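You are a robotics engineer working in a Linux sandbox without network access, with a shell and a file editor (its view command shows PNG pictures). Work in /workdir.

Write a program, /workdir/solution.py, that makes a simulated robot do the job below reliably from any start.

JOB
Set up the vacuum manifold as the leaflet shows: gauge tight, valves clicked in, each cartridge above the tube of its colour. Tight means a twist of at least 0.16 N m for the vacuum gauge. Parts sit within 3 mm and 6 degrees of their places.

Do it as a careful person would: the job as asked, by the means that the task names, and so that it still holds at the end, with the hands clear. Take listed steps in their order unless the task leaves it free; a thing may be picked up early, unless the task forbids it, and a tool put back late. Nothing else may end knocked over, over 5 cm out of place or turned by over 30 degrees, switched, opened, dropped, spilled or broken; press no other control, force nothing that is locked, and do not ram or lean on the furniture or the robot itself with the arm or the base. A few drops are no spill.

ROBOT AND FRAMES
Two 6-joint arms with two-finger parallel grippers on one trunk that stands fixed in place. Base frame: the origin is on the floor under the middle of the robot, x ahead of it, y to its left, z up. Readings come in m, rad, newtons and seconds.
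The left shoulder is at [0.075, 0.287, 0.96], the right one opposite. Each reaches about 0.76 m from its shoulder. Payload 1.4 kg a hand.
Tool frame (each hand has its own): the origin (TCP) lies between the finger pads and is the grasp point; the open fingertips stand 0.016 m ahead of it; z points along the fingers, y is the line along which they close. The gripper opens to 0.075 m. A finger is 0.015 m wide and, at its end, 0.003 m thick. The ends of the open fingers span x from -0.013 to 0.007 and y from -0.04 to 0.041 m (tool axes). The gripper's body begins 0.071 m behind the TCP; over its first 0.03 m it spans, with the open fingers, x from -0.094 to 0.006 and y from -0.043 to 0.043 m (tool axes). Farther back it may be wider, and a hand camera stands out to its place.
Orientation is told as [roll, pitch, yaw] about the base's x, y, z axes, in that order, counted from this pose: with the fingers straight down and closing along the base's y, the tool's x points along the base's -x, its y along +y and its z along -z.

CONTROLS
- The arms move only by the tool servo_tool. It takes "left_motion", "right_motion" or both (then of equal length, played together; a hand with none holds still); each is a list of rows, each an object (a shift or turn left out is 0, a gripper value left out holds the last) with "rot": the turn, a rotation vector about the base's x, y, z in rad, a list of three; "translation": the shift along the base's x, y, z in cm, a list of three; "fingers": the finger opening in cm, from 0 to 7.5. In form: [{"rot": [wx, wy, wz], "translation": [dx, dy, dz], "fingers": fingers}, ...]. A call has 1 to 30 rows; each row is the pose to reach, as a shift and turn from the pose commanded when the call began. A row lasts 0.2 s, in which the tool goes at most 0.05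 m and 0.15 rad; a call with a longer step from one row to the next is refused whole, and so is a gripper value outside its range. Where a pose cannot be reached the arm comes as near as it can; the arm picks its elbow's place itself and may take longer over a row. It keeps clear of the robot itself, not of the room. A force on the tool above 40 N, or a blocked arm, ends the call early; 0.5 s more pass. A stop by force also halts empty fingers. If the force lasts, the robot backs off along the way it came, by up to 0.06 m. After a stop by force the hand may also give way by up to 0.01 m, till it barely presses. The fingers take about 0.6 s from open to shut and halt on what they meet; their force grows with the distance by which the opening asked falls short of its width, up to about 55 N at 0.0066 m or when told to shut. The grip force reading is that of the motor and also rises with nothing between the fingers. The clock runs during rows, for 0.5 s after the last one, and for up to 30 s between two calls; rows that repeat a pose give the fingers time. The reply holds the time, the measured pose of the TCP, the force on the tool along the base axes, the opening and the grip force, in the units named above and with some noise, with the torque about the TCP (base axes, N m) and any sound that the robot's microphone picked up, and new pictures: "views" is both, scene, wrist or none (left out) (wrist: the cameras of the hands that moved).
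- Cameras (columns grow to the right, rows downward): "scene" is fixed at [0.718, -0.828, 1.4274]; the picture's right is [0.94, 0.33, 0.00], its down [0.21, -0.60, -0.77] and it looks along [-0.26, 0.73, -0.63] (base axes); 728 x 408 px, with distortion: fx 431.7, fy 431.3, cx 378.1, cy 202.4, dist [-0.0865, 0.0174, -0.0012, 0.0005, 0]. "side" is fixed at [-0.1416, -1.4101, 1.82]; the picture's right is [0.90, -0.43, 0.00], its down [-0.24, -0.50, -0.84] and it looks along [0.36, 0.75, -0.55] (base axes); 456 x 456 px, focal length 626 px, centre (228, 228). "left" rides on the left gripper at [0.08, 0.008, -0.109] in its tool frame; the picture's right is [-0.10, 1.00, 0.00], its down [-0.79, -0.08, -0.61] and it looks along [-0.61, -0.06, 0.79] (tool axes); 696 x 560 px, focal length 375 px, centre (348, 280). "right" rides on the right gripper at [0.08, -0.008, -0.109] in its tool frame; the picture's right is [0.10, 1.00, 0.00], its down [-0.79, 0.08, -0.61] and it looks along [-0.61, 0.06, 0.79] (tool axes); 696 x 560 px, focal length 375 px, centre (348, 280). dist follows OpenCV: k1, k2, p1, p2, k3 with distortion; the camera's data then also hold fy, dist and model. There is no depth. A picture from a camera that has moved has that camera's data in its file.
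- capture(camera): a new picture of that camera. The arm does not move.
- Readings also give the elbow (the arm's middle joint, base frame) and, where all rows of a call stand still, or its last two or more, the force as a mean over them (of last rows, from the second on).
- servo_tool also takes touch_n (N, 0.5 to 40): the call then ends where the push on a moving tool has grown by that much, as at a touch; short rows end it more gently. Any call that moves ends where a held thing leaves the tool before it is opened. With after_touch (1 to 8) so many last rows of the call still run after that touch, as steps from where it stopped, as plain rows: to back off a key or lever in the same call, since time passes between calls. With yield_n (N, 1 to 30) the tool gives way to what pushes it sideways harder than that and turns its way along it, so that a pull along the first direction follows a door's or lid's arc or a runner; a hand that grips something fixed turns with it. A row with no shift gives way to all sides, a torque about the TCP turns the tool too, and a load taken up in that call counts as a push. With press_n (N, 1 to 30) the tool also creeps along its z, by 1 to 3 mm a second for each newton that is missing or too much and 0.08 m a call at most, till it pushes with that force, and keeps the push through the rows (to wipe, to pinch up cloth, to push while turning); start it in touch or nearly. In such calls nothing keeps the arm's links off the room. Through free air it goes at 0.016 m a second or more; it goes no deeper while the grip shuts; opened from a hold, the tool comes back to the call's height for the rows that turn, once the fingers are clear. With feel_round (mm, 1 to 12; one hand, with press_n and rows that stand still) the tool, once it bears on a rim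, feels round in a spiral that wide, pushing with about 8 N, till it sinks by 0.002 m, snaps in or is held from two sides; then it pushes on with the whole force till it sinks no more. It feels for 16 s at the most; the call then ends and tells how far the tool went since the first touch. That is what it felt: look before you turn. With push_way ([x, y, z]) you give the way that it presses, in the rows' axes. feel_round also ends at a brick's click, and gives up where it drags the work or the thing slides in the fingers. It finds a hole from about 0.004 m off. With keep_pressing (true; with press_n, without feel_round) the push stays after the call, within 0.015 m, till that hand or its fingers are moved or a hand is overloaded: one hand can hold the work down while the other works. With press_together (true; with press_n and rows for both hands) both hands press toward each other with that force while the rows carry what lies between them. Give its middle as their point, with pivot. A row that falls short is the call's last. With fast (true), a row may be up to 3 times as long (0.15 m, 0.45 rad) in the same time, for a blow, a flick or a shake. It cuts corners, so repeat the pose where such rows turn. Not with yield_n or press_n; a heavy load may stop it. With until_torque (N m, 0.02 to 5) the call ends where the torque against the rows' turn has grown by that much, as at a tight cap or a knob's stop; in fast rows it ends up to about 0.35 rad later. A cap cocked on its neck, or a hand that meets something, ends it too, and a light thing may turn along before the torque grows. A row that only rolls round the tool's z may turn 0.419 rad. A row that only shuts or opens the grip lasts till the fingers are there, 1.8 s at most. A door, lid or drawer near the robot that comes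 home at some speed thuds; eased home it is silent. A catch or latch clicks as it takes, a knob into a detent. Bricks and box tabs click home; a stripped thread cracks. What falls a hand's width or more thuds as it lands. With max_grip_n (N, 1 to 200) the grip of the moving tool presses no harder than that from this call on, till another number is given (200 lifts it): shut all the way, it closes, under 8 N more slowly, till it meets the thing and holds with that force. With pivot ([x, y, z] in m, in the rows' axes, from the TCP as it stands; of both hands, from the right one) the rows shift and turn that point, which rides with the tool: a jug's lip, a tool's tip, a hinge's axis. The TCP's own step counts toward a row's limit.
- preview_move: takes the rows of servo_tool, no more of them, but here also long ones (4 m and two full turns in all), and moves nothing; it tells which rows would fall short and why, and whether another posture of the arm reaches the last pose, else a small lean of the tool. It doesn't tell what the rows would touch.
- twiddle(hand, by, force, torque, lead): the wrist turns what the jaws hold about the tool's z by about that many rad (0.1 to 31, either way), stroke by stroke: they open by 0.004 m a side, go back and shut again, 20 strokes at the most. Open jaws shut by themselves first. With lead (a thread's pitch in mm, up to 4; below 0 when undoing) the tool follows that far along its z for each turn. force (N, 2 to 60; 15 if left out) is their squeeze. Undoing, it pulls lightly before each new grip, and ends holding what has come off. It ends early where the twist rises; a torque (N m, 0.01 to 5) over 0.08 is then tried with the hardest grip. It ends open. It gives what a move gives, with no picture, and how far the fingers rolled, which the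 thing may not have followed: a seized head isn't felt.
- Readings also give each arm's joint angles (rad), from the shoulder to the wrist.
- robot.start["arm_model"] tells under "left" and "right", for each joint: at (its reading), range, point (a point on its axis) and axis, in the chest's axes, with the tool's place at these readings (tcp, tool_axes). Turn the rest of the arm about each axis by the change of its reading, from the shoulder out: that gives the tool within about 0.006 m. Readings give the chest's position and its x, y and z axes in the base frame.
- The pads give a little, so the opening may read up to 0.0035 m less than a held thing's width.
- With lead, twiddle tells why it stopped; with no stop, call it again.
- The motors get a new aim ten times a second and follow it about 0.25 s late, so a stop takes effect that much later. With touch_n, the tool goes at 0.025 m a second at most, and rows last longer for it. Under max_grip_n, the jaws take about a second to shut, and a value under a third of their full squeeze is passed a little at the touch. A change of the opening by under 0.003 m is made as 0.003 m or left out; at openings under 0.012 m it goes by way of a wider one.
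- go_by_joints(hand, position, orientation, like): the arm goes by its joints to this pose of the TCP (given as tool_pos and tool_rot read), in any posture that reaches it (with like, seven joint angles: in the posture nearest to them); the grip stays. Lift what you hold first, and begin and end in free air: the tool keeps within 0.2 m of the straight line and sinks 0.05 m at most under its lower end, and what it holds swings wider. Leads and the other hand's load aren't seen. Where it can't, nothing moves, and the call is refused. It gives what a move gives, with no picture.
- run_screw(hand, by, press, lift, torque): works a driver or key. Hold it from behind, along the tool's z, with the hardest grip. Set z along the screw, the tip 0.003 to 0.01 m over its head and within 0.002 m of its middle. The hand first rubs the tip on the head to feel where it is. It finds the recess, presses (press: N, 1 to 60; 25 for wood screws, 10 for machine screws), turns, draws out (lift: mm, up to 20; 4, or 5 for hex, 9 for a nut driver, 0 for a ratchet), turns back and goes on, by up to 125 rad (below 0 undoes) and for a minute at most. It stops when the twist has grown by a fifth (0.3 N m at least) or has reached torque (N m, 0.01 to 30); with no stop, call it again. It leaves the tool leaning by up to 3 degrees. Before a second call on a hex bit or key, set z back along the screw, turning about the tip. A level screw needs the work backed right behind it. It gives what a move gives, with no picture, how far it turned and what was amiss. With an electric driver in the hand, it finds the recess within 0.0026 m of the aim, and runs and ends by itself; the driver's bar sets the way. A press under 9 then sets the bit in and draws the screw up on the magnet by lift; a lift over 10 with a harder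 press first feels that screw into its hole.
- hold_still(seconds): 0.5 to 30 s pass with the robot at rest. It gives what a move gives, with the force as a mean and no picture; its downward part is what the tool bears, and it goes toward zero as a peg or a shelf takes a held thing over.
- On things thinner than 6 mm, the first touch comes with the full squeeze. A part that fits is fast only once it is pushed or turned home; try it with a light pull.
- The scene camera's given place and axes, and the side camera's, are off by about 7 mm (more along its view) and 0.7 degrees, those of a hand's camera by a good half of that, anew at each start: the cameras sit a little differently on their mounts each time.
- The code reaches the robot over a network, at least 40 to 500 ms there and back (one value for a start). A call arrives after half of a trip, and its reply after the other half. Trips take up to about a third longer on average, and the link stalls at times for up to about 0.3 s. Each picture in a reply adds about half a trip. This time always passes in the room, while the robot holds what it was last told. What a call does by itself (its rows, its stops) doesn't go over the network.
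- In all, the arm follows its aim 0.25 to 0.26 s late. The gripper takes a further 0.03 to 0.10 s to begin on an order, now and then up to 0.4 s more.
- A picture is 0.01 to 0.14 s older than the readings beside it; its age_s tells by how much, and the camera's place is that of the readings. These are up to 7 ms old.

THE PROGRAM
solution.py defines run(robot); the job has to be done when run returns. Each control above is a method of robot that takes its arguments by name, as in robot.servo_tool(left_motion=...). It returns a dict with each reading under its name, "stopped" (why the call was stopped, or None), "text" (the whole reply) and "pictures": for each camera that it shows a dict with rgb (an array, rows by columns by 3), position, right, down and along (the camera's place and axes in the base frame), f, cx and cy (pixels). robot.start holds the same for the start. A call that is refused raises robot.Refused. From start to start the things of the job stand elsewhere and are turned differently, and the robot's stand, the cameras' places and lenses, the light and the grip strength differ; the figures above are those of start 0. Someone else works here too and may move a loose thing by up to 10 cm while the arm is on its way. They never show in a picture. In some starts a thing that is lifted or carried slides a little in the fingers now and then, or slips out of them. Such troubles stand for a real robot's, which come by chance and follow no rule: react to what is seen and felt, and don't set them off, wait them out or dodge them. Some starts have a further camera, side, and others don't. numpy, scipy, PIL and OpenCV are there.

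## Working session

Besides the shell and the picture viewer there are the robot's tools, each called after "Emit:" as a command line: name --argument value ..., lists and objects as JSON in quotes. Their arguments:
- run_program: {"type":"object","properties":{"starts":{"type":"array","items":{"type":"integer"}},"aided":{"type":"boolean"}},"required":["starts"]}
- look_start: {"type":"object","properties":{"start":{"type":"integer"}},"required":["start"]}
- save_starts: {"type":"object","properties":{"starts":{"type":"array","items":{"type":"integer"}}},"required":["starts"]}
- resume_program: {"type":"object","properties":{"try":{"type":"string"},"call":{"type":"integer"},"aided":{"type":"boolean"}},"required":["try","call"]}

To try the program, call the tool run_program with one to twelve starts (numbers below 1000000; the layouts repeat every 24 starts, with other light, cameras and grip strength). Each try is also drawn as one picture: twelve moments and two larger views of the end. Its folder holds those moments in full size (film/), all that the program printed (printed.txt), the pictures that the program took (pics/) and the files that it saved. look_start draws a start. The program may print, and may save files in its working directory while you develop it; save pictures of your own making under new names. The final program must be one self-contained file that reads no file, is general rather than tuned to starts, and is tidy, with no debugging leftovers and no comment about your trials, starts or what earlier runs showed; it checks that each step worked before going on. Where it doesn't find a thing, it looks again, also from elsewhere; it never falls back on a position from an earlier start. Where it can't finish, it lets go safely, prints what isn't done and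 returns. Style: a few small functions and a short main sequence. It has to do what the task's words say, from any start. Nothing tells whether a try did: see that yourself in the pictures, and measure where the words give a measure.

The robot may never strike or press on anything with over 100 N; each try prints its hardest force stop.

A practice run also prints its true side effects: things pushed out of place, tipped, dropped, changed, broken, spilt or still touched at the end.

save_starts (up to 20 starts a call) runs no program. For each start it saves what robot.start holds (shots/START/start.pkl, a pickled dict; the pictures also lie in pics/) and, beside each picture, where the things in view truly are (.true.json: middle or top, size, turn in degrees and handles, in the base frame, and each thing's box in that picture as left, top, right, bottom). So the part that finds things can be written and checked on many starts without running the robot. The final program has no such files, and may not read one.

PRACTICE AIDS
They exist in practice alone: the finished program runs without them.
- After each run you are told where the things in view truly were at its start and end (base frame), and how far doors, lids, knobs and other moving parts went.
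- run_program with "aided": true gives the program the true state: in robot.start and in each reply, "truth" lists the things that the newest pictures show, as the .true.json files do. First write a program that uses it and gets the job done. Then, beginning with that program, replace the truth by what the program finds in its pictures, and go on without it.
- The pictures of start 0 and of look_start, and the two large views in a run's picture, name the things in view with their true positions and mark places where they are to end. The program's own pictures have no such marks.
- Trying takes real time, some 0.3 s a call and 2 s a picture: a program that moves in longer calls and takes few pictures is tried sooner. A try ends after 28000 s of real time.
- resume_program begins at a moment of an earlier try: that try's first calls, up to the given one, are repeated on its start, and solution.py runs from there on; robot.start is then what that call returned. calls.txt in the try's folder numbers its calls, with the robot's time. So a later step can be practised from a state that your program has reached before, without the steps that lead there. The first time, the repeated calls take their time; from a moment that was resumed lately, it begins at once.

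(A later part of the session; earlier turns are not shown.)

```bash
cd /workdir; ls; wc -l src/*.py dev/*.py; cat src/a_geometry.py src/b_shapes.py src/c_parts.py
```

```text
dev
pics
runs
shots
solution.py
src
start0
v
   144 src/a_geometry.py
   110 src/b_shapes.py
    85 src/c_parts.py
   292 src/d_vision.py
    58 src/d_vision2.py
    72 src/d_vision3.py
   129 src/e_arms.py
    70 src/f_room.py
   119 src/g_grasp.py
    42 dev/ba.py
    31 dev/base0.py
     6 dev/build.py
  1079 dev/core.py
    11 dev/data.py
    33 dev/expA.py
    34 dev/expB.py
    16 dev/expC.py
    36 dev/expD.py
    68 dev/fit.py
    14 dev/geo1.py
    13 dev/geo2.py
    20 dev/geo3.py
    19 dev/geo4.py
    22 dev/geo5.py
    50 dev/geo6.py
    45 dev/geo7.py
    88 dev/k.py
    21 dev/kin0.py
    25 dev/meas.py
    17 dev/mont.py
    21 dev/plans.py
    41 dev/sfm.py
    43 dev/shapes0.py
    14 dev/stock.py
    10 dev/stock2.py
    58 dev/survey_opt.py
    12 dev/t.py
    14 dev/t2.py
     8 dev/t3.py
     7 dev/t4.py
    66 dev/util.py
    12 dev/vw.py
  3075 total
"""Sets up the vacuum manifold with both arms, guided by the hand cameras."""
import itertools
from collections import namedtuple
from functools import cached_property, partial
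from operator import itemgetter

import cv2
import numpy as np
from scipy.sparse.csgraph import dijkstra
from scipy.spatial import ConvexHull
from scipy.spatial.distance import cdist
from scipy.spatial.transform import Rotation

MM = 0.001
TABLE = 0.74
UP = np.array([0.0, 0.0, 1.0])
inv, norm = np.linalg.inv, np.linalg.norm


# ---------------------------------------------------------------- poses

def shift(x=0.0, y=0.0, z=0.0):
    T = np.eye(4)
    T[:3, 3] = x, y, z
    return T


def turn(x=0.0, y=0.0, z=0.0):
    T = np.eye(4)
    T[:3, :3] = cv2.Rodrigues(np.array([x, y, z], float))[0]
    return T


def frame(x_axis, z_axis, origin):
    z = unit(z_axis)
    y = unit(np.cross(z, x_axis))
    T = shift(*origin)
    T[:3, :3] = np.column_stack([np.cross(y, z), y, z])
    return T


def unit(v):
    return v / np.maximum(norm(v, axis=-1, keepdims=True), 1e-12)


def apply(T, points):
    return np.asarray(points) @ T[:3, :3].T + T[:3, 3]


def rotvec(T):
    return Rotation.from_matrix(T[:3, :3]).as_rotvec()


def nudge(six):
    return shift(*six[:3]) @ turn(*six[3:])


def blend(A, B, part):
    origin = A[:3, 3] + part * (B[:3, 3] - A[:3, 3])
    return shift(*origin) @ turn(*part * rotvec(B @ inv(A))) @ shift(*-A[:3, 3]) @ A


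def adjoint(T):
    """Turns a small motion (shift, turn) in the axes of T into one in the base frame."""
    R = T[:3, :3]
    return np.block([[R, np.cross(T[:3, 3], R.T).T], [np.zeros((3, 3)), R]])


def heading(v):
    return np.arctan2(v[1], v[0])


# ---------------------------------------------------------------- kinematics

SIGN = {"left": 1, "right": -1}
LOWER = np.array([-2.583, -1.535, 0.30, -1.535, 0.035, -2.059])
UPPER = np.array([3.019, 2.059, 3.054, 1.535, 3.106, 2.059])
STIFFNESS = np.array([80.0, 80.0, 80.0, 10.0, 10.0, 10.0])
UPPER_ARM, FOREARM, WRIST, HAND = 0.264, (0.245, 0.06), 0.074, (0.044, 0.1663)
LINK_MASSES = ((1, 1.4, (0, 0, 0.13)), (2, 1.0, (0.12, 0, 0.055)), (3, 0.45, (0, 0, -0.05)),
               (4, 0.4, (0, 0, -0.02)), (6, 0.75, (-0.035, 0, -0.09)))
DOWN = np.diag([-1.0, 1.0, -1.0, 1.0])


def shoulder(side):
    return np.array([0.06, 0.3 * SIGN[side], 0.96])


def links(side, q):
    """The frames of the six joints and of the tool."""
    s, half = SIGN[side], np.pi / 2
    steps = (shift(*shoulder(side)) @ turn(z=-s * q[0]), shift(x=0.02) @ turn(y=q[1]),
             shift(z=UPPER_ARM) @ turn(y=q[2] - half), shift(FOREARM[0], 0, FOREARM[1]) @ turn(y=q[3] - half),
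             shift(z=-WRIST) @ turn(x=s * (q[4] - half)), turn(z=s * q[5]), shift(-HAND[0], 0, -HAND[1]) @ DOWN)
    return list(itertools.accumulate(steps, np.matmul))


def forward(side, q):
    return links(side, q)[-1]


def inverse(side, T):
    """The joint angles for a tool pose, or None where it is out of reach."""
    s = SIGN[side]
    w = T[:3, 3] - HAND[0] * T[:3, 0] - HAND[1] * T[:3, 2] - shoulder(side)
    M = turn(z=-heading(w)) @ T @ DOWN
    pitch = np.arctan2(M[0, 2], M[2, 2])
    r, z = np.hypot(w[0], w[1]) - 0.02 + WRIST * np.sin(pitch), w[2] + WRIST * np.cos(pitch)
    a, b = UPPER_ARM, np.hypot(*FOREARM)
    cosine = (r * r + z * z - a * a - b * b) / (2 * a * b)
    if abs(cosine) > 1:
        return None
    bend = np.arccos(cosine)
    q2 = np.arctan2(r, z) - np.arctan2(b * np.sin(bend), a + b * cosine)
    q3 = bend + heading(FOREARM)
    return np.array([-s * heading(w), q2, q3, pitch - q2 - q3 + np.pi,
                     np.pi / 2 - s * np.arcsin(np.clip(M[1, 2], -1, 1)), s * np.arctan2(M[1, 0], M[1, 1])])


def screws(side, q):
    """The motion (shift at the base's origin, turn) that each joint gives; one column a joint."""
    s, frames = SIGN[side], links(side, q)
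    local = ((0, 0, -s), (0, 1, 0), (0, 1, 0), (0, 1, 0), (s, 0, 0), (0, 0, s))
    axes = np.array([T[:3, :3] @ axis for T, axis in zip(frames, local)])
    return np.hstack([np.cross([T[:3, 3] for T in frames[:6]], axes), axes]).T


def torques(side, q, force, point):
    return screws(side, q).T @ np.r_[force, np.cross(point, force)]


def gravity(side, q):
    frames, S, load = links(side, q), screws(side, q), np.zeros(6)
    for link, mass, centre in LINK_MASSES:
        x, y, _ = apply(frames[link], centre)
        load[:link + 1] += 9.81 * mass * (S.T @ [0, 0, -1, -y, x, 0])[:link + 1]
    return load


def joint_readings(side, reply):
    """The joint angles of a reply, made finer by the tool's position."""
    q = np.delete(reply[side + "_joint angles"], 2)
    tip, S = forward(side, q)[:3, 3], screws(side, q)
    return q + np.linalg.lstsq(S[:3] + np.cross(S[3:].T, tip).T, reply[side + "_tool_pos"] - tip, rcond=None)[0]


# ---------------------------------------------------------------- shapes (figures in mm)

class Shape:
    """Convex solids, for hiding and clearance, and the edges that a picture shows of them.

    Each edge has a look: the picture channel that rises towards the edge's inner side.
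    """

    def __init__(self, name="", clear=False):
        self.name, self.clear, self.solids, self.lines, self.rounds, self.rings = name, clear, [], [], [], []

    def solid(self, corners, look=None):
        corners = np.array(corners, float) * MM
        hull = ConvexHull(corners)
        planes = np.unique(hull.equations.round(6), axis=0)
        self.solids.append((planes, corners[hull.vertices]))
        on = np.abs(corners @ planes[:, :3].T + planes[:, 3]) < 0.005 * MM
        for i, j in itertools.combinations(hull.vertices if look else (), 2):
            faces = planes[on[i] & on[j], :3]
            if len(faces) == 2 and faces[0] @ faces[1] < 0.97:
                self.lines.append((corners[i], corners[j], faces, look))
        return self

    def box(self, xs, ys, zs, look=None, bevel=0):
        cuts = ((bevel, 0), (0, bevel)) if bevel else ((0, 0),)
        return self.solid([(x - np.sign(x) * u, y - np.sign(y) * v, z)
                           for x in xs for y in ys for z in zs for u, v in cuts], look)

    def wires(self, xs, ys, zs):
        """The edges of a box of glass."""
        self.lines += [(a, b, np.vstack([np.eye(3), -np.eye(3), faces]), "any")
                       for a, b, faces, _ in Shape().box(xs, ys, zs, "any").lines]
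        return self

    def round(self, profile, look=None, at=np.eye(4)):
        """A convex solid of revolution, from its (radius, z) profile."""
        self.solid(apply(at, [(r * MM * np.cos(a), r * MM * np.sin(a), z * MM) for r, z in profile
                              for a in np.arange(12) * np.pi / 6]) / MM)
        if look:
            self.rounds.append((np.array(profile) * MM, at, look))
        return self

    def ring(self, x, y, z, radius, look):
        self.rings.append((np.array([x, y, z]) * MM, radius * MM, look))
        return self

    @cached_property
    def bounds(self):
        corners = np.vstack([corners for _, corners in self.solids])
        return np.array([corners.min(0), corners.max(0)])

    @cached_property
    def skin(self):
        """Points all over its surface; they lie closer on small solids."""
        patches = []
        for _, corners in self.solids:
            step = np.clip(norm(np.ptp(corners, axis=0)) / 10, 3 * MM, 14 * MM)
            points = np.vstack([corners] + [mesh(corners[face], step / 2) for face in ConvexHull(corners).simplices])
            patches += [corners, points[np.unique((points / step).round(), axis=0, return_index=True)[1]]]
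        return np.unique(np.vstack(patches), axis=0)

    def may_hide(self, eye, points):
        rays, middle = points - eye, self.bounds.mean(0) - eye
        along = (rays @ middle / (rays ** 2).sum(1)).clip(0, 1)
        return not self.clear and (norm(rays * along[:, None] - middle, axis=1) < norm(np.ptp(self.bounds, axis=0)) / 2).any()

    def edges(self, eye, step):
        """Yields points, tangents, outward directions and the look of the edges seen from eye."""
        for a, b, faces, look in self.lines:
            facing = faces @ unit(eye - (a + b) / 2)
            if facing.max() > 0.05 and norm(b - a) > step:
                points = np.linspace(a, b, 2 * int(norm(b - a) / step) + 1)[1::2]
                yield points, b - a, faces.sum(0), look if facing.min() < 0 else "any"
        for centre, radius, look in self.rings:
            out = circle(max(10, int(2 * np.pi * radius / step)))
            if unit(eye - centre)[2] > 0.2:
                yield centre + radius * out, np.cross(UP, out), out, look
        for profile, at, look in self.rounds:
            for points, tangents, out in outline(profile, apply(inv(at), eye), step):
                yield apply(at, points), tangents @ at[:3, :3].T, out @ at[:3, :3].T, look


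def mesh(triangle, step):
    count = int(norm(np.ptp(triangle, axis=0)) / step) + 1
    return np.array([(i, j, count - i - j) for i in range(count + 1) for j in range(count + 1 - i)]) @ triangle / count


def circle(count):
    angles = np.arange(count) * 2 * np.pi / count
    return np.column_stack([np.cos(angles), np.sin(angles), 0 * angles])


def outline(profile, eye, step):
    """The silhouette of a convex solid of revolution: its flanks and parts of its rims."""
    slopes = [(0, -1)] + [unit(np.array([z1 - z0, r0 - r1])) for (r0, z0), (r1, z1) in zip(profile, profile[1:])] + [(0, 1)]
    for (r0, z0), (r1, z1), (nr, nz) in zip(profile, profile[1:], slopes[1:]):
        cosine = (r0 - nz / nr * (eye[2] - z0)) / max(np.hypot(eye[0], eye[1]), 1e-9)
        for way in (1, -1) if abs(cosine) < 1 else ():
            angle = heading(eye) + way * np.arccos(cosine)
            out = np.array([np.cos(angle), np.sin(angle), 0])
            a, b = r0 * out + z0 * UP, r1 * out + z1 * UP
            yield np.linspace(a, b, 2 * max(1, int(norm(b - a) / step)) + 1)[1::2], b - a, nr * out + nz * UP
    for (r, z), below, above in zip(profile, slopes, slopes[1:]):
        out = circle(max(10, int(2 * np.pi * r / step)))
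        points = r * out + z * UP
        one, other = (nr * out + nz * UP for nr, nz in (below, above))
        rim = ((eye - points) * one).sum(1) * ((eye - points) * other).sum(1) < 0
        yield points[rim], np.cross(UP, out)[rim], (one + other)[rim]


def finger(s):
    pad = [(x, s * y, z) for x, y, z in ((6, 0, 16), (6, 2.2, 16), (-4, 0, 16), (-4, 2.2, 16), (6.5, 0.6, -15),
                                         (6.5, 7.5, -15), (-28, 0.6, -15), (-28, 7.5, -15))]
    middle = [(x, s * y, z) for x, y, z in ((6.5, 0.6, -15), (6.5, 7.5, -15), (-28, 0.6, -15), (-28, 7.5, -15),
                                            (7, 2, -42), (7, 21, -42), (-56, 2, -42), (-56, 21, -42))]
    root = [(x, s * y, z) for x, y, z in ((7, 2, -42), (7, 21, -42), (-56, 2, -42), (-56, 21, -42), (7, 2, -56), (7, 25, -56),
                                          (-94, 2, -54), (-94, 25, -54), (7, 2, -71), (7, 25, -71), (-94, 2, -71), (-94, 25, -71))]
    return Shape().solid(pad, "dark").solid(middle).solid(root)


FINGERS = {s: finger(s) for s in (1, -1)}
PALM = Shape().box((-94, 7), (-43, 43), (-92, -62))
LINKS = {6: Shape().box((-97, 9), (-46, 46), (-95, -60)).round([(34, -198), (34, -92)], at=shift(-44 * MM))
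         .box((62, 101), (-33, 33), (-140, -97)).box((0, 70), (-15, 15), (-128, -97)),
         3: Shape().box((-58, 58), (-40, 40), (-112, 36)), 2: Shape().box((-40, 245), (-42, 42), (-10, 95))}
MOUNTS = {side: frame(np.array([-0.0975 * s, 0.9952, 0]), np.array([-0.6087, -0.0597 * s, 0.7912]), (0.08, 0.008 * s, -0.109))
          for side, s in SIGN.items()}
COLOURS = ("red", "yellow", "green", "blue", "purple")
PLACES = np.arange(-60, 61, 30)


def tank_shape():
    tank, nozzle = Shape("tank", clear=True), shift(z=41.7 * MM) @ turn(y=np.pi / 2)
    tank.box((-130, 130), (-47.5, 47.5), (0, 11)).box((-116, -43), (-47.7, -47.5), (16, 31), "yellow")
    tank.wires((-130, 130), (-47.5, 47.5), (5, 109)).wires((-122, 122), (-39.5, 39.5), (11, 109))
    for s in (1, -1):
        tank.box((-130, 130), (s * 39.5, s * 47.5), (0, 109)).box((s * 122, s * 130), (-47.5, 47.5), (0, 109))
        tank.ring(s * 116.2, 33.6, 3, 9.4, "dark").ring(s * 116.2, -33.6, 3, 9.4, "dark")
    return tank.round([(10.8, 130), (10.8, 142)], "red", nozzle).round([(3.7, 142), (3.7, 160)], "red", nozzle)


def rack_shape():
    rack = Shape("rack").box((-120.5, 120.5), (-38, 38), (0, 4.5), "light", bevel=6)
    rack.box((-90.5, 90.5), (-16, 16), (46, 52), "any").box((-85.5, 85.5), (-15, 15), (4.5, 10.5))
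    rack.box((90.5, 98.5), (-16, 16), (4.5, 92), "any").box((-98.5, -90.5), (-16, 16), (4.5, 92), "any")
    for x in PLACES:
        rack.ring(x, 0, 52, 8.3, "any")
    return rack


def cover_shape():
    cover, stud = Shape("cover").box((-135, 135), (-52.5, 52.5), (26, 34), "light"), shift(110 * MM)
    cover.box((-80, 80), (-13, 13), (34, 51), "any").box((-120, 120), (-37.5, 37.5), (0, 26))
    for x in PLACES:
        cover.ring(x, 0, 51, 2.55, "dark")
    return cover.round([(7.9, 34), (7.9, 42)], "yellow", stud).round([(3.9, 42), (3.9, 50.5)], "yellow", stud)


def stand_shape():
    stand = Shape("stand").box((-105, 105), (-75, 75), (0, 20), "any", bevel=2)
    for x, y in STAND_HOLES:
        stand.ring(x, y, 20, 2.5, "dark")
    return stand


def tube_shape(colour):
    return Shape(colour + " tube").round([(3, 0), (6, 2.5), (7.9, 7), (8, 78)], colour)


def cartridge_shape(colour):
    cartridge = Shape(colour + " cartridge").round([(1, 0), (2.2, 1.5), (2.3, 10)], colour)
    cartridge.round([(5.5, 10.3), (7, 14.6)], colour).round([(7, 14.6), (7, 30.6)], "light")
    return cartridge.round([(7, 30.6), (7, 71)], colour).round([(9, 71), (9, 73)], colour)


def leaflet_shape():
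    sheet = Shape("leaflet").solid([(x, y, z) for x, z in ((0, 0), (175, 300), (240, 0)) for y in (-211, 211)])
    face, foot, slope = np.array([-0.87, 0, 0.5]), np.array([0, 211, 3]) * MM, np.array([50, 0, 87]) * MM
    sheet.lines.append((foot, foot * (1, -1, 1), np.array([face, -UP]), "light"))
    for corner in foot, foot * (1, -1, 1):
        sheet.lines.append((corner, corner + slope, np.array([face, 0.3 * unit(corner) - face]), "light"))
    return sheet


STAND_HOLES = list(itertools.product(range(-80, 81, 40), (-52, 52)))
TANK, RACK, COVER, STAND, LEAFLET = tank_shape(), rack_shape(), cover_shape(), stand_shape(), leaflet_shape()
TUBES, CARTRIDGES = [tube_shape(c) for c in COLOURS], [cartridge_shape(c) for c in COLOURS]
VALVE = Shape("valve").round([(1, 0), (2.2, 1.5), (2.35, 9)], "dark").round([(6.8, 9.1), (6.8, 31)], "dark")
SLIM = [*TUBES, *CARTRIDGES, VALVE]
GAUGE = (Shape("gauge").round([(8.4, 0), (8.4, 14)], "yellow").round([(17.8, 14), (17.8, 29)], "dark")
         .ring(0, 0, 30, 16.3, "light"))
KIT = [COVER, RACK, TANK, STAND, LEAFLET, GAUGE, *TUBES, *CARTRIDGES, *[VALVE] * 5]
SLOTS = [shift(x * MM, 0, 4 * MM) for x in range(-80, 81, 40)]
```

```bash
cd /workdir; cat src/d_vision.py
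```

```text
# ---------------------------------------------------------------- pictures

HUES = {"red": (0.82, -0.40, -0.42), "yellow": (0.55, 0.24, -0.79), "green": (-0.50, 0.81, -0.31),
        "blue": (-0.62, -0.15, 0.77), "purple": (0.20, -0.78, 0.58)}
STAND_DOUBT = np.array([1e-4, 1e-4, 0.01, 0.02, 0.02, 1e-4])
MOUNT_DOUBT = np.r_[0.003, 0.003, 0.006, [0.006] * 3]
OFFSET_DOUBT = np.array([0.04, 0.02, 0.02, 0.08, 0.04, 0.04])
SAG_DOUBT = np.array([0.003, 0.001, 0.002, 0.008, 0.008, 0.008])
PLAY_DOUBT = np.full(6, 0.002)
RESIDUE_DOUBT = np.full(6, 0.0012)


class Calibration:
    """How the robot truly stands against its readings: its lean, the cameras' mounts, the joints' errors."""

    doubt = np.r_[STAND_DOUBT, np.tile(np.r_[MOUNT_DOUBT, OFFSET_DOUBT, SAG_DOUBT, PLAY_DOUBT], 2)]
    first = {"left": 6, "right": 30}

    def __init__(self):
        self.values = np.zeros(len(self.doubt))

    def stand(self):
        return nudge(self.values[:6])

    def mount(self, side):
        return MOUNTS[side] @ nudge(self.values[self.first[side]:][:6])

    def error(self, side, terms):
        return terms @ self.values[self.first[side] + 6:][:18]


def error_terms(side, q, play):
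    return np.hstack([np.eye(6), np.diag(gravity(side, q)), np.diag(play)])


class View:
    """A hand camera's picture with the arm's joint readings."""

    def __init__(self, calibration, side, picture, q, play, gap):
        self.calibration, self.side, self.gap = calibration, side, gap
        self.rgb, self.f = cv2.GaussianBlur(balanced(np.asarray(picture["rgb"])), (0, 0), 0.6), picture["f"]
        self.centre = np.array([picture["cx"], picture["cy"]]) - 0.5
        self.q, self.terms, self.residue = q, error_terms(side, q, play), np.zeros(6)
        self.fingers = [Thing(FINGERS[s], shift(y=s * gap / 2), FIXED, holder=self) for s in (1, -1)]
        self.update()

    def update(self):
        self.joints = self.q + self.calibration.error(self.side, self.terms) + self.residue
        self.pose = self.calibration.stand() @ forward(self.side, self.joints)
        self.camera = self.pose @ self.calibration.mount(self.side)

    def project(self, points):
        p = apply(inv(self.camera), points)
        return p[..., :2] / np.maximum(p[..., 2:], 0.01) * self.f + self.centre

    def rays(self, pixels):
        return unit(np.column_stack([(pixels - self.centre) / self.f, np.ones(len(pixels))]) @ self.camera[:3, :3].T)

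    def shows(self, points, others=(), held=False):
        """Which of the points are in the picture, and hidden by neither the hand nor the other things."""
        pixels = self.project(points)
        shown = ((pixels > 3) & (pixels < np.array(self.rgb.shape[1::-1]) - 4)).all(-1)
        if not held:
            shown[shown] = self.free[tuple(pixels[shown].astype(int).T[::-1])] > 0
        for other in [*others, *self.fingers] if held else others:
            shown[shown] = ~other.hides(self.camera[:3, 3], points[shown])
        return shown

    def sample(self, pixels):
        x, y = np.moveaxis(pixels.astype(np.float32), -1, 0)
        return cv2.remap(self.rgb, x, y, cv2.INTER_LINEAR, borderMode=cv2.BORDER_REPLICATE).astype(np.float32)

    def beside(self, things, above=0.0):
        """The mask of where the things' solids that rise above a height are not."""
        mask = np.ones(self.rgb.shape[:2], np.uint8)
        for thing in things:
            for corners in (apply(thing.pose, corners) for _, corners in thing.shape.solids if not thing.shape.clear):
                if corners[:, 2].max() > above and apply(inv(self.camera), corners)[:, 2].max() > 0:
                    cv2.fillConvexPoly(mask, cv2.convexHull(self.project(corners).astype(np.int32)), 0)
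        return mask

    @cached_property
    def free(self):
        """Where the hand itself doesn't hide the scene."""
        return cv2.erode(self.beside(self.fingers + [Thing(PALM, self.pose)]), np.ones((9, 9), np.uint8))


def channel(rgb, look):
    r, g, b = cv2.split(rgb)
    if look in HUES:
        along, across = (cv2.transform(rgb, np.array([way])) for way in (HUES[look], unit(np.cross(HUES[look], [1, 1, 1]))))
        return np.maximum(along - 1.1 * np.abs(across), 0)
    return cv2.min(cv2.min(r, g), b) - 2 * cv2.max(cv2.max(r, g), b) if look == "dark" else (r + g + b) / 3


def balanced(rgb):
    """The picture without its colour cast: most of what is bright in it is grey or white."""
    pixels = rgb[::4, ::4].reshape(-1, 3) + 1.0
    grey = pixels.mean(1, keepdims=True)
    cast = np.median((pixels / grey)[grey[:, 0] >= np.percentile(grey, 60)], axis=0)
    return cv2.transform(rgb, np.diag(1 / cast))


# ---------------------------------------------------------------- fitting shapes to pictures

FIXED = np.full(6, 1e-6)
UPRIGHT = np.array([0.02, 0.02, 0.0002, 0.001, 0.001, 0.2])
UNSURE = np.array([0.02, 0.02, 0.01, 0.02, 0.02, 0.2])
SEATED = np.array([0.001, 0.001, 0.001, 0.02, 0.02, 0.01])
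LOOSE = np.array([0.01, 0.01, 0.01, 0.15, 0.15, 0.15])


class Thing:
    """A shape with its pose: in the base frame, or in that of the tool or thing that holds it."""

    def __init__(self, shape, local, doubt=UPRIGHT, holder=None):
        self.shape, self.local, self.doubt, self.holder = shape, local, doubt, holder
        self.match = self.seen = 0

    @property
    def pose(self):
        return self.holder.pose @ self.local if self.holder else self.local

    @property
    def centre(self):
        return apply(self.pose, self.shape.bounds.mean(0))

    def distance(self, points, reach=0.05):
        """How far the points are from its solids, up to reach; below zero inside."""
        points, distances = apply(inv(self.pose), points), np.full(len(points), reach)
        near = ((points > self.shape.bounds[0] - reach) & (points < self.shape.bounds[1] + reach)).all(1)
        for planes, _ in self.shape.solids if near.any() else ():
            distances[near] = np.minimum(distances[near], (planes[:, :3] @ points[near].T + planes[:, 3:]).max(0))
        return distances

    def rate(self, matches, looks):
        """Notes how much of its edges the pictures bear out; each look counts about alike."""
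        counts = {look: np.sum(looks == look) for look in set(looks)}
        weights = np.array([1 / (counts[look] + 0.03 * len(looks)) for look in looks])
        self.seen, self.match = len(looks), weights @ matches / max(weights.sum(), 1e-9)

    def hides(self, eye, points):
        back = inv(self.pose)
        eye, points = apply(back, eye), apply(back, points)
        hidden = np.zeros(len(points), bool)
        for planes, _ in self.shape.solids if self.shape.may_hide(eye, points) else ():
            start = points @ planes[:, :3].T + planes[:, 3] + 0.15 * MM
            rate = (eye - points) @ planes[:, :3].T
            cross = -start / np.where(np.abs(rate) < 1e-9, 1e-9, rate)
            hidden |= np.where(rate < 0, cross, 0).max(1).clip(0) < np.where(rate >= 0, cross, 1).min(1).clip(max=1)
        return hidden


def visible_edges(view, thing, others):
    """Points on the thing's edges that the view shows, their inward normals in the picture, their looks."""
    T, eye = thing.pose, view.camera[:3, 3]
    step = 3.5 * norm(T[:3, 3] - eye) / view.f
    parts = [(np.hstack(np.broadcast_arrays(p, t, o)), [look] * len(p))
             for p, t, o, look in thing.shape.edges(apply(inv(T), eye), step)]
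    rows = np.vstack([np.zeros((0, 9))] + [p[0] for p in parts])
    looks = np.array([look for p in parts for look in p[1]], str)
    points = apply(T, rows[:, :3])
    pixels = view.project(points)
    along, out = (view.project(points + 1e-4 * unit(rows[:, k:k + 3]) @ T[:3, :3].T) - pixels for k in (3, 6))
    normals = unit(along[:, ::-1] * [1, -1])
    normals *= -np.sign((normals * out).sum(1))[:, None]
    keep = view.shows(points, {thing, *others}, thing.holder is view)
    return points[keep], normals[keep], looks[keep]


def edge_offsets(view, points, normals, looks, reach):
    """How far along its normal the picture shows each edge, and how distinct it is (0 to 1)."""
    steps = np.arange(-np.ceil(reach) - 2, np.ceil(reach) + 2.1, 0.5)
    offsets, strengths = np.zeros(len(points)), np.zeros(len(points))
    for look in set(looks):
        k = looks == look
        line = view.project(points[k])[:, None] + normals[k, None] * steps[:, None]
        aside = normals[k, None, ::-1] * [1, -1]
        rgb = sum(view.sample(line + d * aside) for d in (-1, 0, 1)) / 3
        values, level = channel(rgb, look), channel(rgb, "light")[:, 2:-2] + 20
        slope = (values[:, 3:-1] - values[:, 1:-3]) / np.sqrt(level * 100)
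        slope = np.abs(slope) if look == "any" else slope
        peaks = (slope[:, 1:-1] >= slope[:, :-2]) & (slope[:, 1:-1] > slope[:, 2:])
        merit = peaks * np.minimum(slope[:, 1:-1], 0.25) * np.exp(-(steps[3:-3] / (reach + 0.5)) ** 2)
        best, row = merit.argmax(1), np.arange(k.sum())
        a, b, c = (slope[row, best + i] for i in range(3))
        offsets[k] = steps[3:-3][best] + 0.25 * np.clip((c - a) / np.maximum(2 * b - a - c, 1e-6), -1, 1)
        strengths[k] = (merit.max(1) > 0) * np.clip((b - 0.015) / 0.04, 0, 1)
    return offsets, strengths


def edge_equations(view, thing, others, reach):
    """Equations for the thing's motion against the camera: rows, misses (px), weights and matches."""
    points, normals, looks = visible_edges(view, thing, others)
    offsets, strengths = edge_offsets(view, points, normals, looks, reach)
    p = apply(inv(view.camera), points)
    slope = np.column_stack([normals, -(normals * p[:, :2]).sum(1) / p[:, 2]]) * view.f / p[:, 2:]
    slope = slope @ view.camera[:3, :3].T
    weights = strengths * np.where(looks == "any", 0.4, 1) * min(1, 150 / max(len(points), 1))
    return np.hstack([slope, np.cross(points, slope)]), offsets, weights, strengths * (np.abs(offsets) < 1.3), looks


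def link_equations(one, other, pixels, other_pixels):
    """The same for features that two views share: their rays have to meet."""
    a, b = one.rays(pixels), other.rays(other_pixels)
    base, across = other.camera[:3, 3] - one.camera[:3, 3], np.cross(a, b)
    depth = ((np.cross(base, b) * across).sum(1) / (across ** 2).sum(1).clip(1e-6)).clip(0.15, 2)
    slope = unit(across) * one.f / depth[:, None] / 1.5
    points = one.camera[:3, 3] + a * depth[:, None]
    return np.hstack([slope, np.cross(points, slope)]), slope @ base, np.full(len(a), min(1, 30 / len(a)))


def adjust(views, things, reaches=(6, 4, 3, 2, 1.5, 1.5), others=(), shared=(), calibrate=False, slack=1.0):
    """Fits the things' poses, the views' residues and, if asked, the arms' calibrations to the pictures."""
    calibrations = [views[0].calibration] if calibrate else []
    doubts = ([(c, c.doubt) for c in calibrations] + [(v, RESIDUE_DOUBT * slack) for v in views]
              + [(t, t.doubt) for t in things])
    ends = np.cumsum([len(doubt) for _, doubt in doubts])
    span = {owner: slice(end - len(doubt), end) for (owner, doubt), end in zip(doubts, ends)}
    prior = 1 / np.concatenate([doubt for _, doubt in doubts]) ** 2
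    x = np.concatenate([c.values for c in calibrations] + [v.residue for v in views] + [np.zeros(6 * len(things))])
    pivots = {t: np.eye(4) if isinstance(t.holder, View) else shift(*apply(t.local, t.shape.bounds.mean(0))) for t in things}
    guesses = {thing: inv(pivots[thing]) @ thing.local for thing in things}

    def motion(owner, camera=False):
        """How the tool or camera of a view, or a thing, moves with the unknowns."""
        M = np.zeros((6, len(x)))
        if isinstance(owner, Thing):
            M = motion(owner.holder) if owner.holder in span or isinstance(owner.holder, Thing) else M
            if owner in span:
                M[:, span[owner]] = adjoint(owner.pose @ inv(owner.local) @ pivots[owner])
            return M
        M[:, span[owner]] = S = adjoint(owner.calibration.stand()) @ screws(owner.side, owner.joints)
        if calibrate:
            first = Calibration.first[owner.side]
            M[:, :6], M[:, first:first + 24] = np.eye(6), np.hstack([adjoint(owner.camera) * camera, S @ owner.terms])
        return M

    for reach in reaches:
        cameras = {view: motion(view, True) for view in views}
        blocks = [(cameras[a] - cameras[b], *link_equations(a, b, *pixels)) for a, b, *pixels in shared]
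        for thing in things:
            found = {view: edge_equations(view, thing, [*things, *others], reach) for view in views}
            blocks += [(motion(thing) - cameras[view], *equations[:3]) for view, equations in found.items()]
            thing.rate(*(np.concatenate([equations[k] for equations in found.values()]) for k in (3, 4)))
        for view in views if calibrate else ():
            blocks += [(motion(finger) - cameras[view], *edge_equations(view, finger, (), 2 * reach)[:3])
                       for finger in view.fingers]
        step = robust_step(blocks, prior, x, 0.2 + 0.25 * reach)
        x = x + step
        for calibration in calibrations:
            calibration.values = x[span[calibration]]
        for view in views:
            view.residue = x[span[view]]
            view.update()
        for thing in things:
            thing.local = pivots[thing] @ nudge(x[span[thing]]) @ guesses[thing]


def robust_step(blocks, prior, x, spread):
    step = np.zeros(len(x))
    for width in (3 * spread, 1.7 * spread, spread, spread):
        H, g = np.diag(prior), -prior * x
        for M, rows, misses, weights in blocks:
            w = weights / (1 + ((misses - rows @ (M @ step)) / width) ** 2) ** 1.5 / (2 * spread) ** 2
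            H += M.T @ ((rows.T * w) @ rows) @ M
            g += M.T @ (rows.T @ (w * misses))
        step = np.linalg.solve(H, g)
    return step


def shared_features(views):
    """Pairs of views with the pixels of the features that both show."""
    sift, found, pairs = cv2.SIFT_create(1500, contrastThreshold=0.015), [], []
    for view in views:
        keys, codes = sift.detectAndCompute(cv2.cvtColor(view.rgb, cv2.COLOR_RGB2GRAY), cv2.erode(view.free, np.ones((25, 25))))
        if len(keys) > 20:
            found.append((view, np.array([key.pt for key in keys]) - 0.25, np.sqrt(codes / codes.sum(1, keepdims=True))))
    for (one, here, codes), (other, there, other_codes) in itertools.combinations(found, 2):
        distance = np.sqrt(np.maximum(2 - 2 * codes @ other_codes.T, 0))
        best, (first, second) = distance.argmin(1), np.partition(distance, 1, axis=1)[:, :2].T
        good = (first < 0.8 * second) & (distance.argmin(0)[best] == np.arange(len(best)))
        a, b = here[good], there[best[good]]
        near = np.abs(link_equations(one, other, a, b)[1]) < 50 if len(a) else []
        if np.sum(near) >= 12:
            a, b = a[near], b[near]
            _, good = cv2.findEssentialMat(a, b, one.f, tuple(one.centre), cv2.RANSAC, 0.99, 1.0, 200)
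            if good is not None and good.sum() >= 10:
                pairs.append((one, other, a[good.ravel() > 0], b[good.ravel() > 0]))
    return pairs
```

```bash
cd /workdir; cat src/d_vision2.py src/d_vision3.py src/e_arms.py
```

```text
# ---------------------------------------------------------------- searching the table

BENCH, BACKDROP = np.array([[0.2, -0.62], [0.8, 0.62]]), np.array([[0.55, -0.45], [0.84, 0.5]])
DECKS = {STAND: 20 * MM, COVER: 34 * MM, RACK: 4.5 * MM}


def slopes(views, looks, z, area, grid, others):
    """The mean gradient of each channel over the level plane z, as the views show it."""
    x, y = np.meshgrid(*(np.arange(a, b, grid, dtype=np.float32) for a, b in area.T), indexing="ij")
    totals, weight = {look: np.zeros((2, *x.shape), np.float32) for look in looks}, np.full(x.shape, 0.5, np.float32)
    for view in views:
        H = np.array([[view.f, 0, view.centre[0]], [0, view.f, view.centre[1]], [0, 0, 1]]) @ (
            inv(view.camera) @ shift(*area[0], z))[:3, [1, 0, 3]] * [grid, grid, 1]
        warp = dict(M=H, dsize=x.shape[::-1], flags=cv2.INTER_LINEAR | cv2.WARP_INVERSE_MAP)
        ex, ey, ez = (view.camera[:3, 3] - z * UP).astype(np.float32)
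        shown = cv2.erode(cv2.warpPerspective(view.free & view.beside(others, z), **warp), None)
        shown = shown / (1 + ((x - ex) ** 2 + (y - ey) ** 2) / ez ** 2)
        if shown.any():
            rgb = cv2.GaussianBlur(cv2.warpPerspective(cv2.blur(view.rgb, (2, 2), anchor=(0, 0)), **warp).astype(np.float32), (0, 0), 0.7)
            for look, total in totals.items():
                slope = np.array(np.gradient(channel(rgb, look))) / (channel(rgb, "light") + 20)
                total += shown * slope / np.sqrt((slope ** 2).sum(0) + 0.06 ** 2)
            weight += shown
    return {look: total / weight for look, total in totals.items()}


def top_outline(shape, rest):
    """The main level of the edges of a resting shape, seen from above: points, inward directions, looks."""
    edges = [(apply(rest, p), np.broadcast_to(-out, p.shape) @ rest[:3, :3].T, [look] * len(p))
             for p, _, out, look in shape.edges(apply(inv(rest), 9 * UP), 2 * MM) if look != "any" and len(p)]
    points, inward, looks = (np.concatenate(part) for part in zip(*edges))
    level = (np.abs(points[:, 2] - np.median(points[:, 2])) < 12 * MM) & ((looks != "dark") | (shape is not GAUGE))
    return points[level], unit(inward[level, :2]), looks[level]


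def proposals(views, shape, rest, area, others):
    """The likeliest poses of a shape that lies like rest, shifted and turned on the table."""
    points, inward, looks = top_outline(shape, rest)
    size = norm(points[:, :2], axis=1).max()
    grid = np.clip(size / 18, 1.5 * MM, 3 * MM)
    maps, half = slopes(views, set(looks), np.median(points[:, 2]), area, grid, others), int(size / grid) + 2
    best = yaws = np.zeros_like(maps[looks[0]][0])
    for yaw in np.linspace(0, 2 * np.pi, 1 if shape is GAUGE else max(30, 5 * half // 2), endpoint=False):
        R, score = turn(z=yaw)[:2, :2], 0
        cells = (points[:, :2] @ R.T / grid).round().astype(int) + half
        for look, axis in itertools.product(maps, (0, 1)):
            kernel = np.zeros((2 * half + 1, 2 * half + 1), np.float32)
            np.add.at(kernel, tuple(cells[looks == look].T), (inward[looks == look] @ R.T)[:, axis] / len(cells))
            score = score + cv2.filter2D(maps[look][axis], -1, kernel, borderType=cv2.BORDER_CONSTANT)
        if shape in SLIM:
            onward = (1.6 * size / grid * R[:, 0]).round().astype(int)
            score = score - np.minimum(*(np.roll(cv2.dilate(score, None), way * onward, (0, 1)) for way in (1, -1))).clip(0)
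        yaws, best = np.where(score > best, yaw, yaws), np.maximum(score, best)
    peaks = np.argwhere((best == cv2.dilate(best, np.ones((9, 9)))) & (best > 0.08))
    peaks = sorted(map(tuple, peaks), key=lambda cell: -best[cell])
    return (shift(*(area[0] + grid * np.array(cell))) @ turn(z=yaws[cell]) for cell in peaks)


def resting(shape, z=TABLE):
    """The pose in which a shape lies at the origin, on a level surface."""
    if shape not in SLIM:
        return shift(z=z)
    radius, length = (6.8 * MM, 40 * MM) if shape is VALVE else (8 * MM, shape.bounds[1, 2])
    return shift(z=z + radius) @ turn(y=np.pi / 2 - 0.032 * (shape in CARTRIDGES)) @ shift(z=-length / 2)


def fitted(views, thing, others, reaches=(7, 5, 3, 2, 1.5)):
    """The thing, fitted to the views that show most of it."""
    points = apply(thing.pose, thing.shape.skin[::1 + len(thing.shape.skin) // 40])
    merits = {view: view.shows(points, others).mean() ** 2 / norm(view.camera[:3, 3] - thing.centre) for view in views}
    thing.match = thing.seen = 0
    if best := sorted(filter(merits.get, views), key=merits.get)[-7:]:
        adjust(best, [thing], reaches, others, slack=0.5)
    return thing


def overlap(thing, others):
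    """The part of a thing's axis that runs inside another thing."""
    points = apply(thing.pose, np.outer(np.linspace(0.1, 0.9, 12), thing.shape.bounds[1] * UP))
    return max([np.mean(other.distance(points, MM) < 0) for other in others], default=0)


def lying(views, shape, others, area, z, doubt, count):
    """Where the views show such a shape lying at height z."""
    rest = resting(shape, z)
    ways = (Thing(shape, place @ turn(z=yaw) @ rest, doubt) for place in proposals(views, shape, rest, area, others)
            for yaw in (0, np.pi))
    free = (thing for thing in ways if overlap(thing, others) < 0.4)
    return [fitted(views, thing, others) for thing in itertools.islice(free, 2 * count)]


def standing(views, shape, others):
    """Where they show it upright in a hole of the stand."""
    holes = SLOTS if shape in TUBES else [shift(x * MM, y * MM, 10 * MM) for x, y in STAND_HOLES]
    ways = [Thing(shape, stand.pose @ hole, SEATED) for stand in others if stand.shape is STAND for hole in holes]
    return [fitted(views, thing, others, (3, 2, 1.5)) for thing in ways if overlap(thing, others) < 0.4]


def search(views, shape, others, count):
    """Up to count new things of this shape: on the table, in the stand, or on top of another thing."""
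    doubt = LOOSE if shape in SLIM and shape is not VALVE else UPRIGHT
    places = [lambda: lying(views, shape, others, BACKDROP if shape is LEAFLET else BENCH, TABLE, doubt, 3 + 2 * count)]
    if shape in SLIM:
        places.insert(shape not in TUBES, lambda: standing(views, shape, others))
    for other in others if shape in SLIM or shape is GAUGE else ():
        if other.shape in DECKS:
            area = other.centre[:2] + np.array([[-0.15], [0.15]])
            places.append(partial(lying, views, shape, others, area, other.pose[2, 3] + DECKS[other.shape], LOOSE, 3))
    ways, found = [], []
    for place in places:
        ways, found = sorted(ways + place(), key=lambda thing: -thing.match), []
        for thing in ways:
            if thing.match > (0.58 if shape is VALVE else 0.42) and len(found) < count and overlap(thing, others + found) < 0.3:
                found.append(thing)
        if len(found) == count and found[-1].match > 0.55:
            break
    return found


def calibrate(views):
    """Learns the arms' errors from the first views; gives the big parts."""
    shared, things = shared_features(views), []
    adjust(views, [], (40, 20, 10, 5, 3, 2, 1.5), shared=shared, calibrate=True)
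    for shape in COVER, RACK, TANK, STAND:
        for thing in sorted(lying(views, shape, things, BENCH, TABLE, UNSURE, 2), key=lambda thing: -thing.match)[:1]:
            things.append(Thing(shape, shift(*thing.pose[:2, 3], TABLE) @ turn(z=heading(thing.pose[:3, 0]))))
    adjust(views, things, (14, 10, 7, 5, 3, 2, 1.5), shared=shared, calibrate=True)
    return [thing for thing in things if thing.match > 0.45]


# ---------------------------------------------------------------- arms

OPEN = 0.075
DITHER = np.array([0.5, 1, -1, 1, 1, 1])


class Trouble(Exception):
    """A step didn't go as it should."""


class Arm:
    """One arm. Its aim and its readings q are motor angles; a posture is the joints' true angles."""

    def __init__(self, robot, side, calibration):
        self.robot, self.side, self.calibration = robot, side, calibration
        self.aim, self.opening, self.held = joint_readings(side, robot.start), OPEN, None
        self.residue, self.droop, self.sounds = np.zeros(6), np.zeros(6), ""
        self.read(robot.start)
        self.target = self.pose

    def read(self, reply):
        self.reply, self.q, self.gap = reply, joint_readings(self.side, reply), reply[self.side + "_finger_gap"]
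        self.play = np.clip((self.aim - self.q) / 0.002, -1, 1)
        self.error = self.calibration.error(self.side, error_terms(self.side, self.q, self.play))

    @property
    def posture(self):
        return self.q + self.error + self.residue

    @property
    def pose(self):
        return self.calibration.stand() @ forward(self.side, self.posture)

    def solve(self, pose):
        """The posture for a tool pose, or None where it is out of reach."""
        posture = inverse(self.side, inv(self.calibration.stand()) @ pose)
        return posture if posture is not None and self.leeway(posture).min() > 0 else None

    def leeway(self, posture):
        """How far each motor is from its stops."""
        q = posture - self.error - self.residue
        return np.minimum(q - LOWER, UPPER - q) - 0.02

    def motors(self, posture):
        return posture - self.calibration.error(self.side, error_terms(self.side, posture, np.zeros(6))) - self.residue

    def body(self, posture, gap):
        frames = self.calibration.stand() @ np.array(links(self.side, posture))
        things = [Thing(FINGERS[s], frames[6] @ shift(y=s * gap / 2)) for s in (1, -1)]
        return things + [Thing(shape, frames[link]) for link, shape in LINKS.items()]

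    def play_rows(self, aims, look=False, **options):
        """Runs the motors through a list of aims, a row each."""
        for first in range(0, len(aims), 30):
            start, part = forward(self.side, self.aim), aims[first:first + 30]
            rows = [{"translation": (100 * (T - start)[:3, 3]).tolist(), "rot": rotvec(T @ inv(start)).tolist(),
                     "fingers": 100 * self.opening} for T in (forward(self.side, aim) for aim in part)]
            views = "wrist" if look and first + 30 >= len(aims) else "none"
            reply = self.robot.servo_tool(views=views, **{self.side + "_motion": rows}, **options)
            self.aim = joint_readings(self.side, reply) if reply["stopped"] else part[-1]
            self.read(reply)
            if reply["stopped"]:
                self.target, self.droop = self.pose, np.zeros(6)
                raise Trouble(f"the {self.side} arm was stopped: {reply['stopped']}")

    def follow(self, postures):
        """Swings through postures that have free room between them."""
        self.play_rows(paced(self.side, [self.aim] + [self.motors(posture) + self.droop for posture in postures]))
        self.target = self.calibration.stand() @ forward(self.side, postures[-1])

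    def glide(self, pose, step=8 * MM, calm=True, force=np.zeros(3), at=None):
        """Moves the tool along a straight line. A fading shiver at the end frees the joints from their friction.

        With force, the motors are aimed as far beyond the pose as it takes to push so at a point.
        """
        count = int(max(norm((pose - self.target)[:3, 3]), 0.15 * norm(rotvec(pose @ inv(self.target)))) / step) + 1
        postures = [self.solve(blend(self.target, pose, (k + 1) / count)) for k in range(count)]
        if any(posture is None for posture in postures):
            raise Trouble(f"the {self.side} arm can't reach that far")
        aims = [self.motors(posture) + self.droop for posture in postures]
        if at is not None:
            aims[-1] = aims[-1] + torques(self.side, postures[-1], force, at) / STIFFNESS
        aims = spaced(self.side, [self.aim, *aims], 15 * MM)
        if calm:
            swings = np.r_[np.full(len(aims), 0.01), np.linspace(0.016, 0.005, 10), 0]
            aims = [aims[min(k, len(aims) - 1)] + DITHER * swing * (-1) ** k for k, swing in enumerate(swings)]
        self.play_rows(aims)
        self.target = pose

    def settle(self, pose, within=0.6 * MM):
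        """Brings the tool to a pose in free air, and learns how the arm droops there."""
        for gain in 1, 0.8, 0.6, 0.6:
            self.glide(pose)
            self.droop = self.droop + gain * (self.solve(pose) - self.posture)
            if norm((self.pose - pose)[:3, 3]) < within:
                return

    def grip(self, opening, force=200):
        self.opening = min(opening, OPEN)
        self.play_rows([self.aim] * 4, max_grip_n=force)

    def look(self):
        self.play_rows([self.aim], look=True)
        view = View(self.calibration, self.side, self.reply["pictures"][self.side], self.q, self.play, self.gap)
        view.residue = self.residue
        view.update()
        return view


def row_counts(side, path, step):
    """How many rows it takes to get to each of the aims of a path."""
    poses = [forward(side, q) for q in path]
    return np.cumsum([0] + [max(norm((B - A)[:3, 3]), 0.27 * norm(rotvec(B @ inv(A))), 1e-9) / step for A, B in zip(poses, poses[1:])])


def spaced(side, path, step):
    """The aims after the first, with more between those that lie too far apart."""
    counts = np.ceil(np.diff(row_counts(side, path, step))).astype(int)
    return [q for a, b, count in zip(path, path[1:], counts) for q in np.linspace(a, b, count + 1)[1:]]


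def paced(side, corners):
    """Aims along the corners, a row apart, with a gentle start and end."""
    path = np.vstack([corners[0]] + [np.linspace(a, b, 13)[1:] for a, b in zip(corners, corners[1:])])
    rows = row_counts(side, path, 35 * MM)
    pace = np.minimum(1, 0.35 * np.minimum(count := np.arange(1, np.ceil(rows[-1]) + 3), count[::-1]))
    return np.column_stack([np.interp(np.cumsum(pace) / pace.sum() * rows[-1], rows, joint) for joint in path.T])
```

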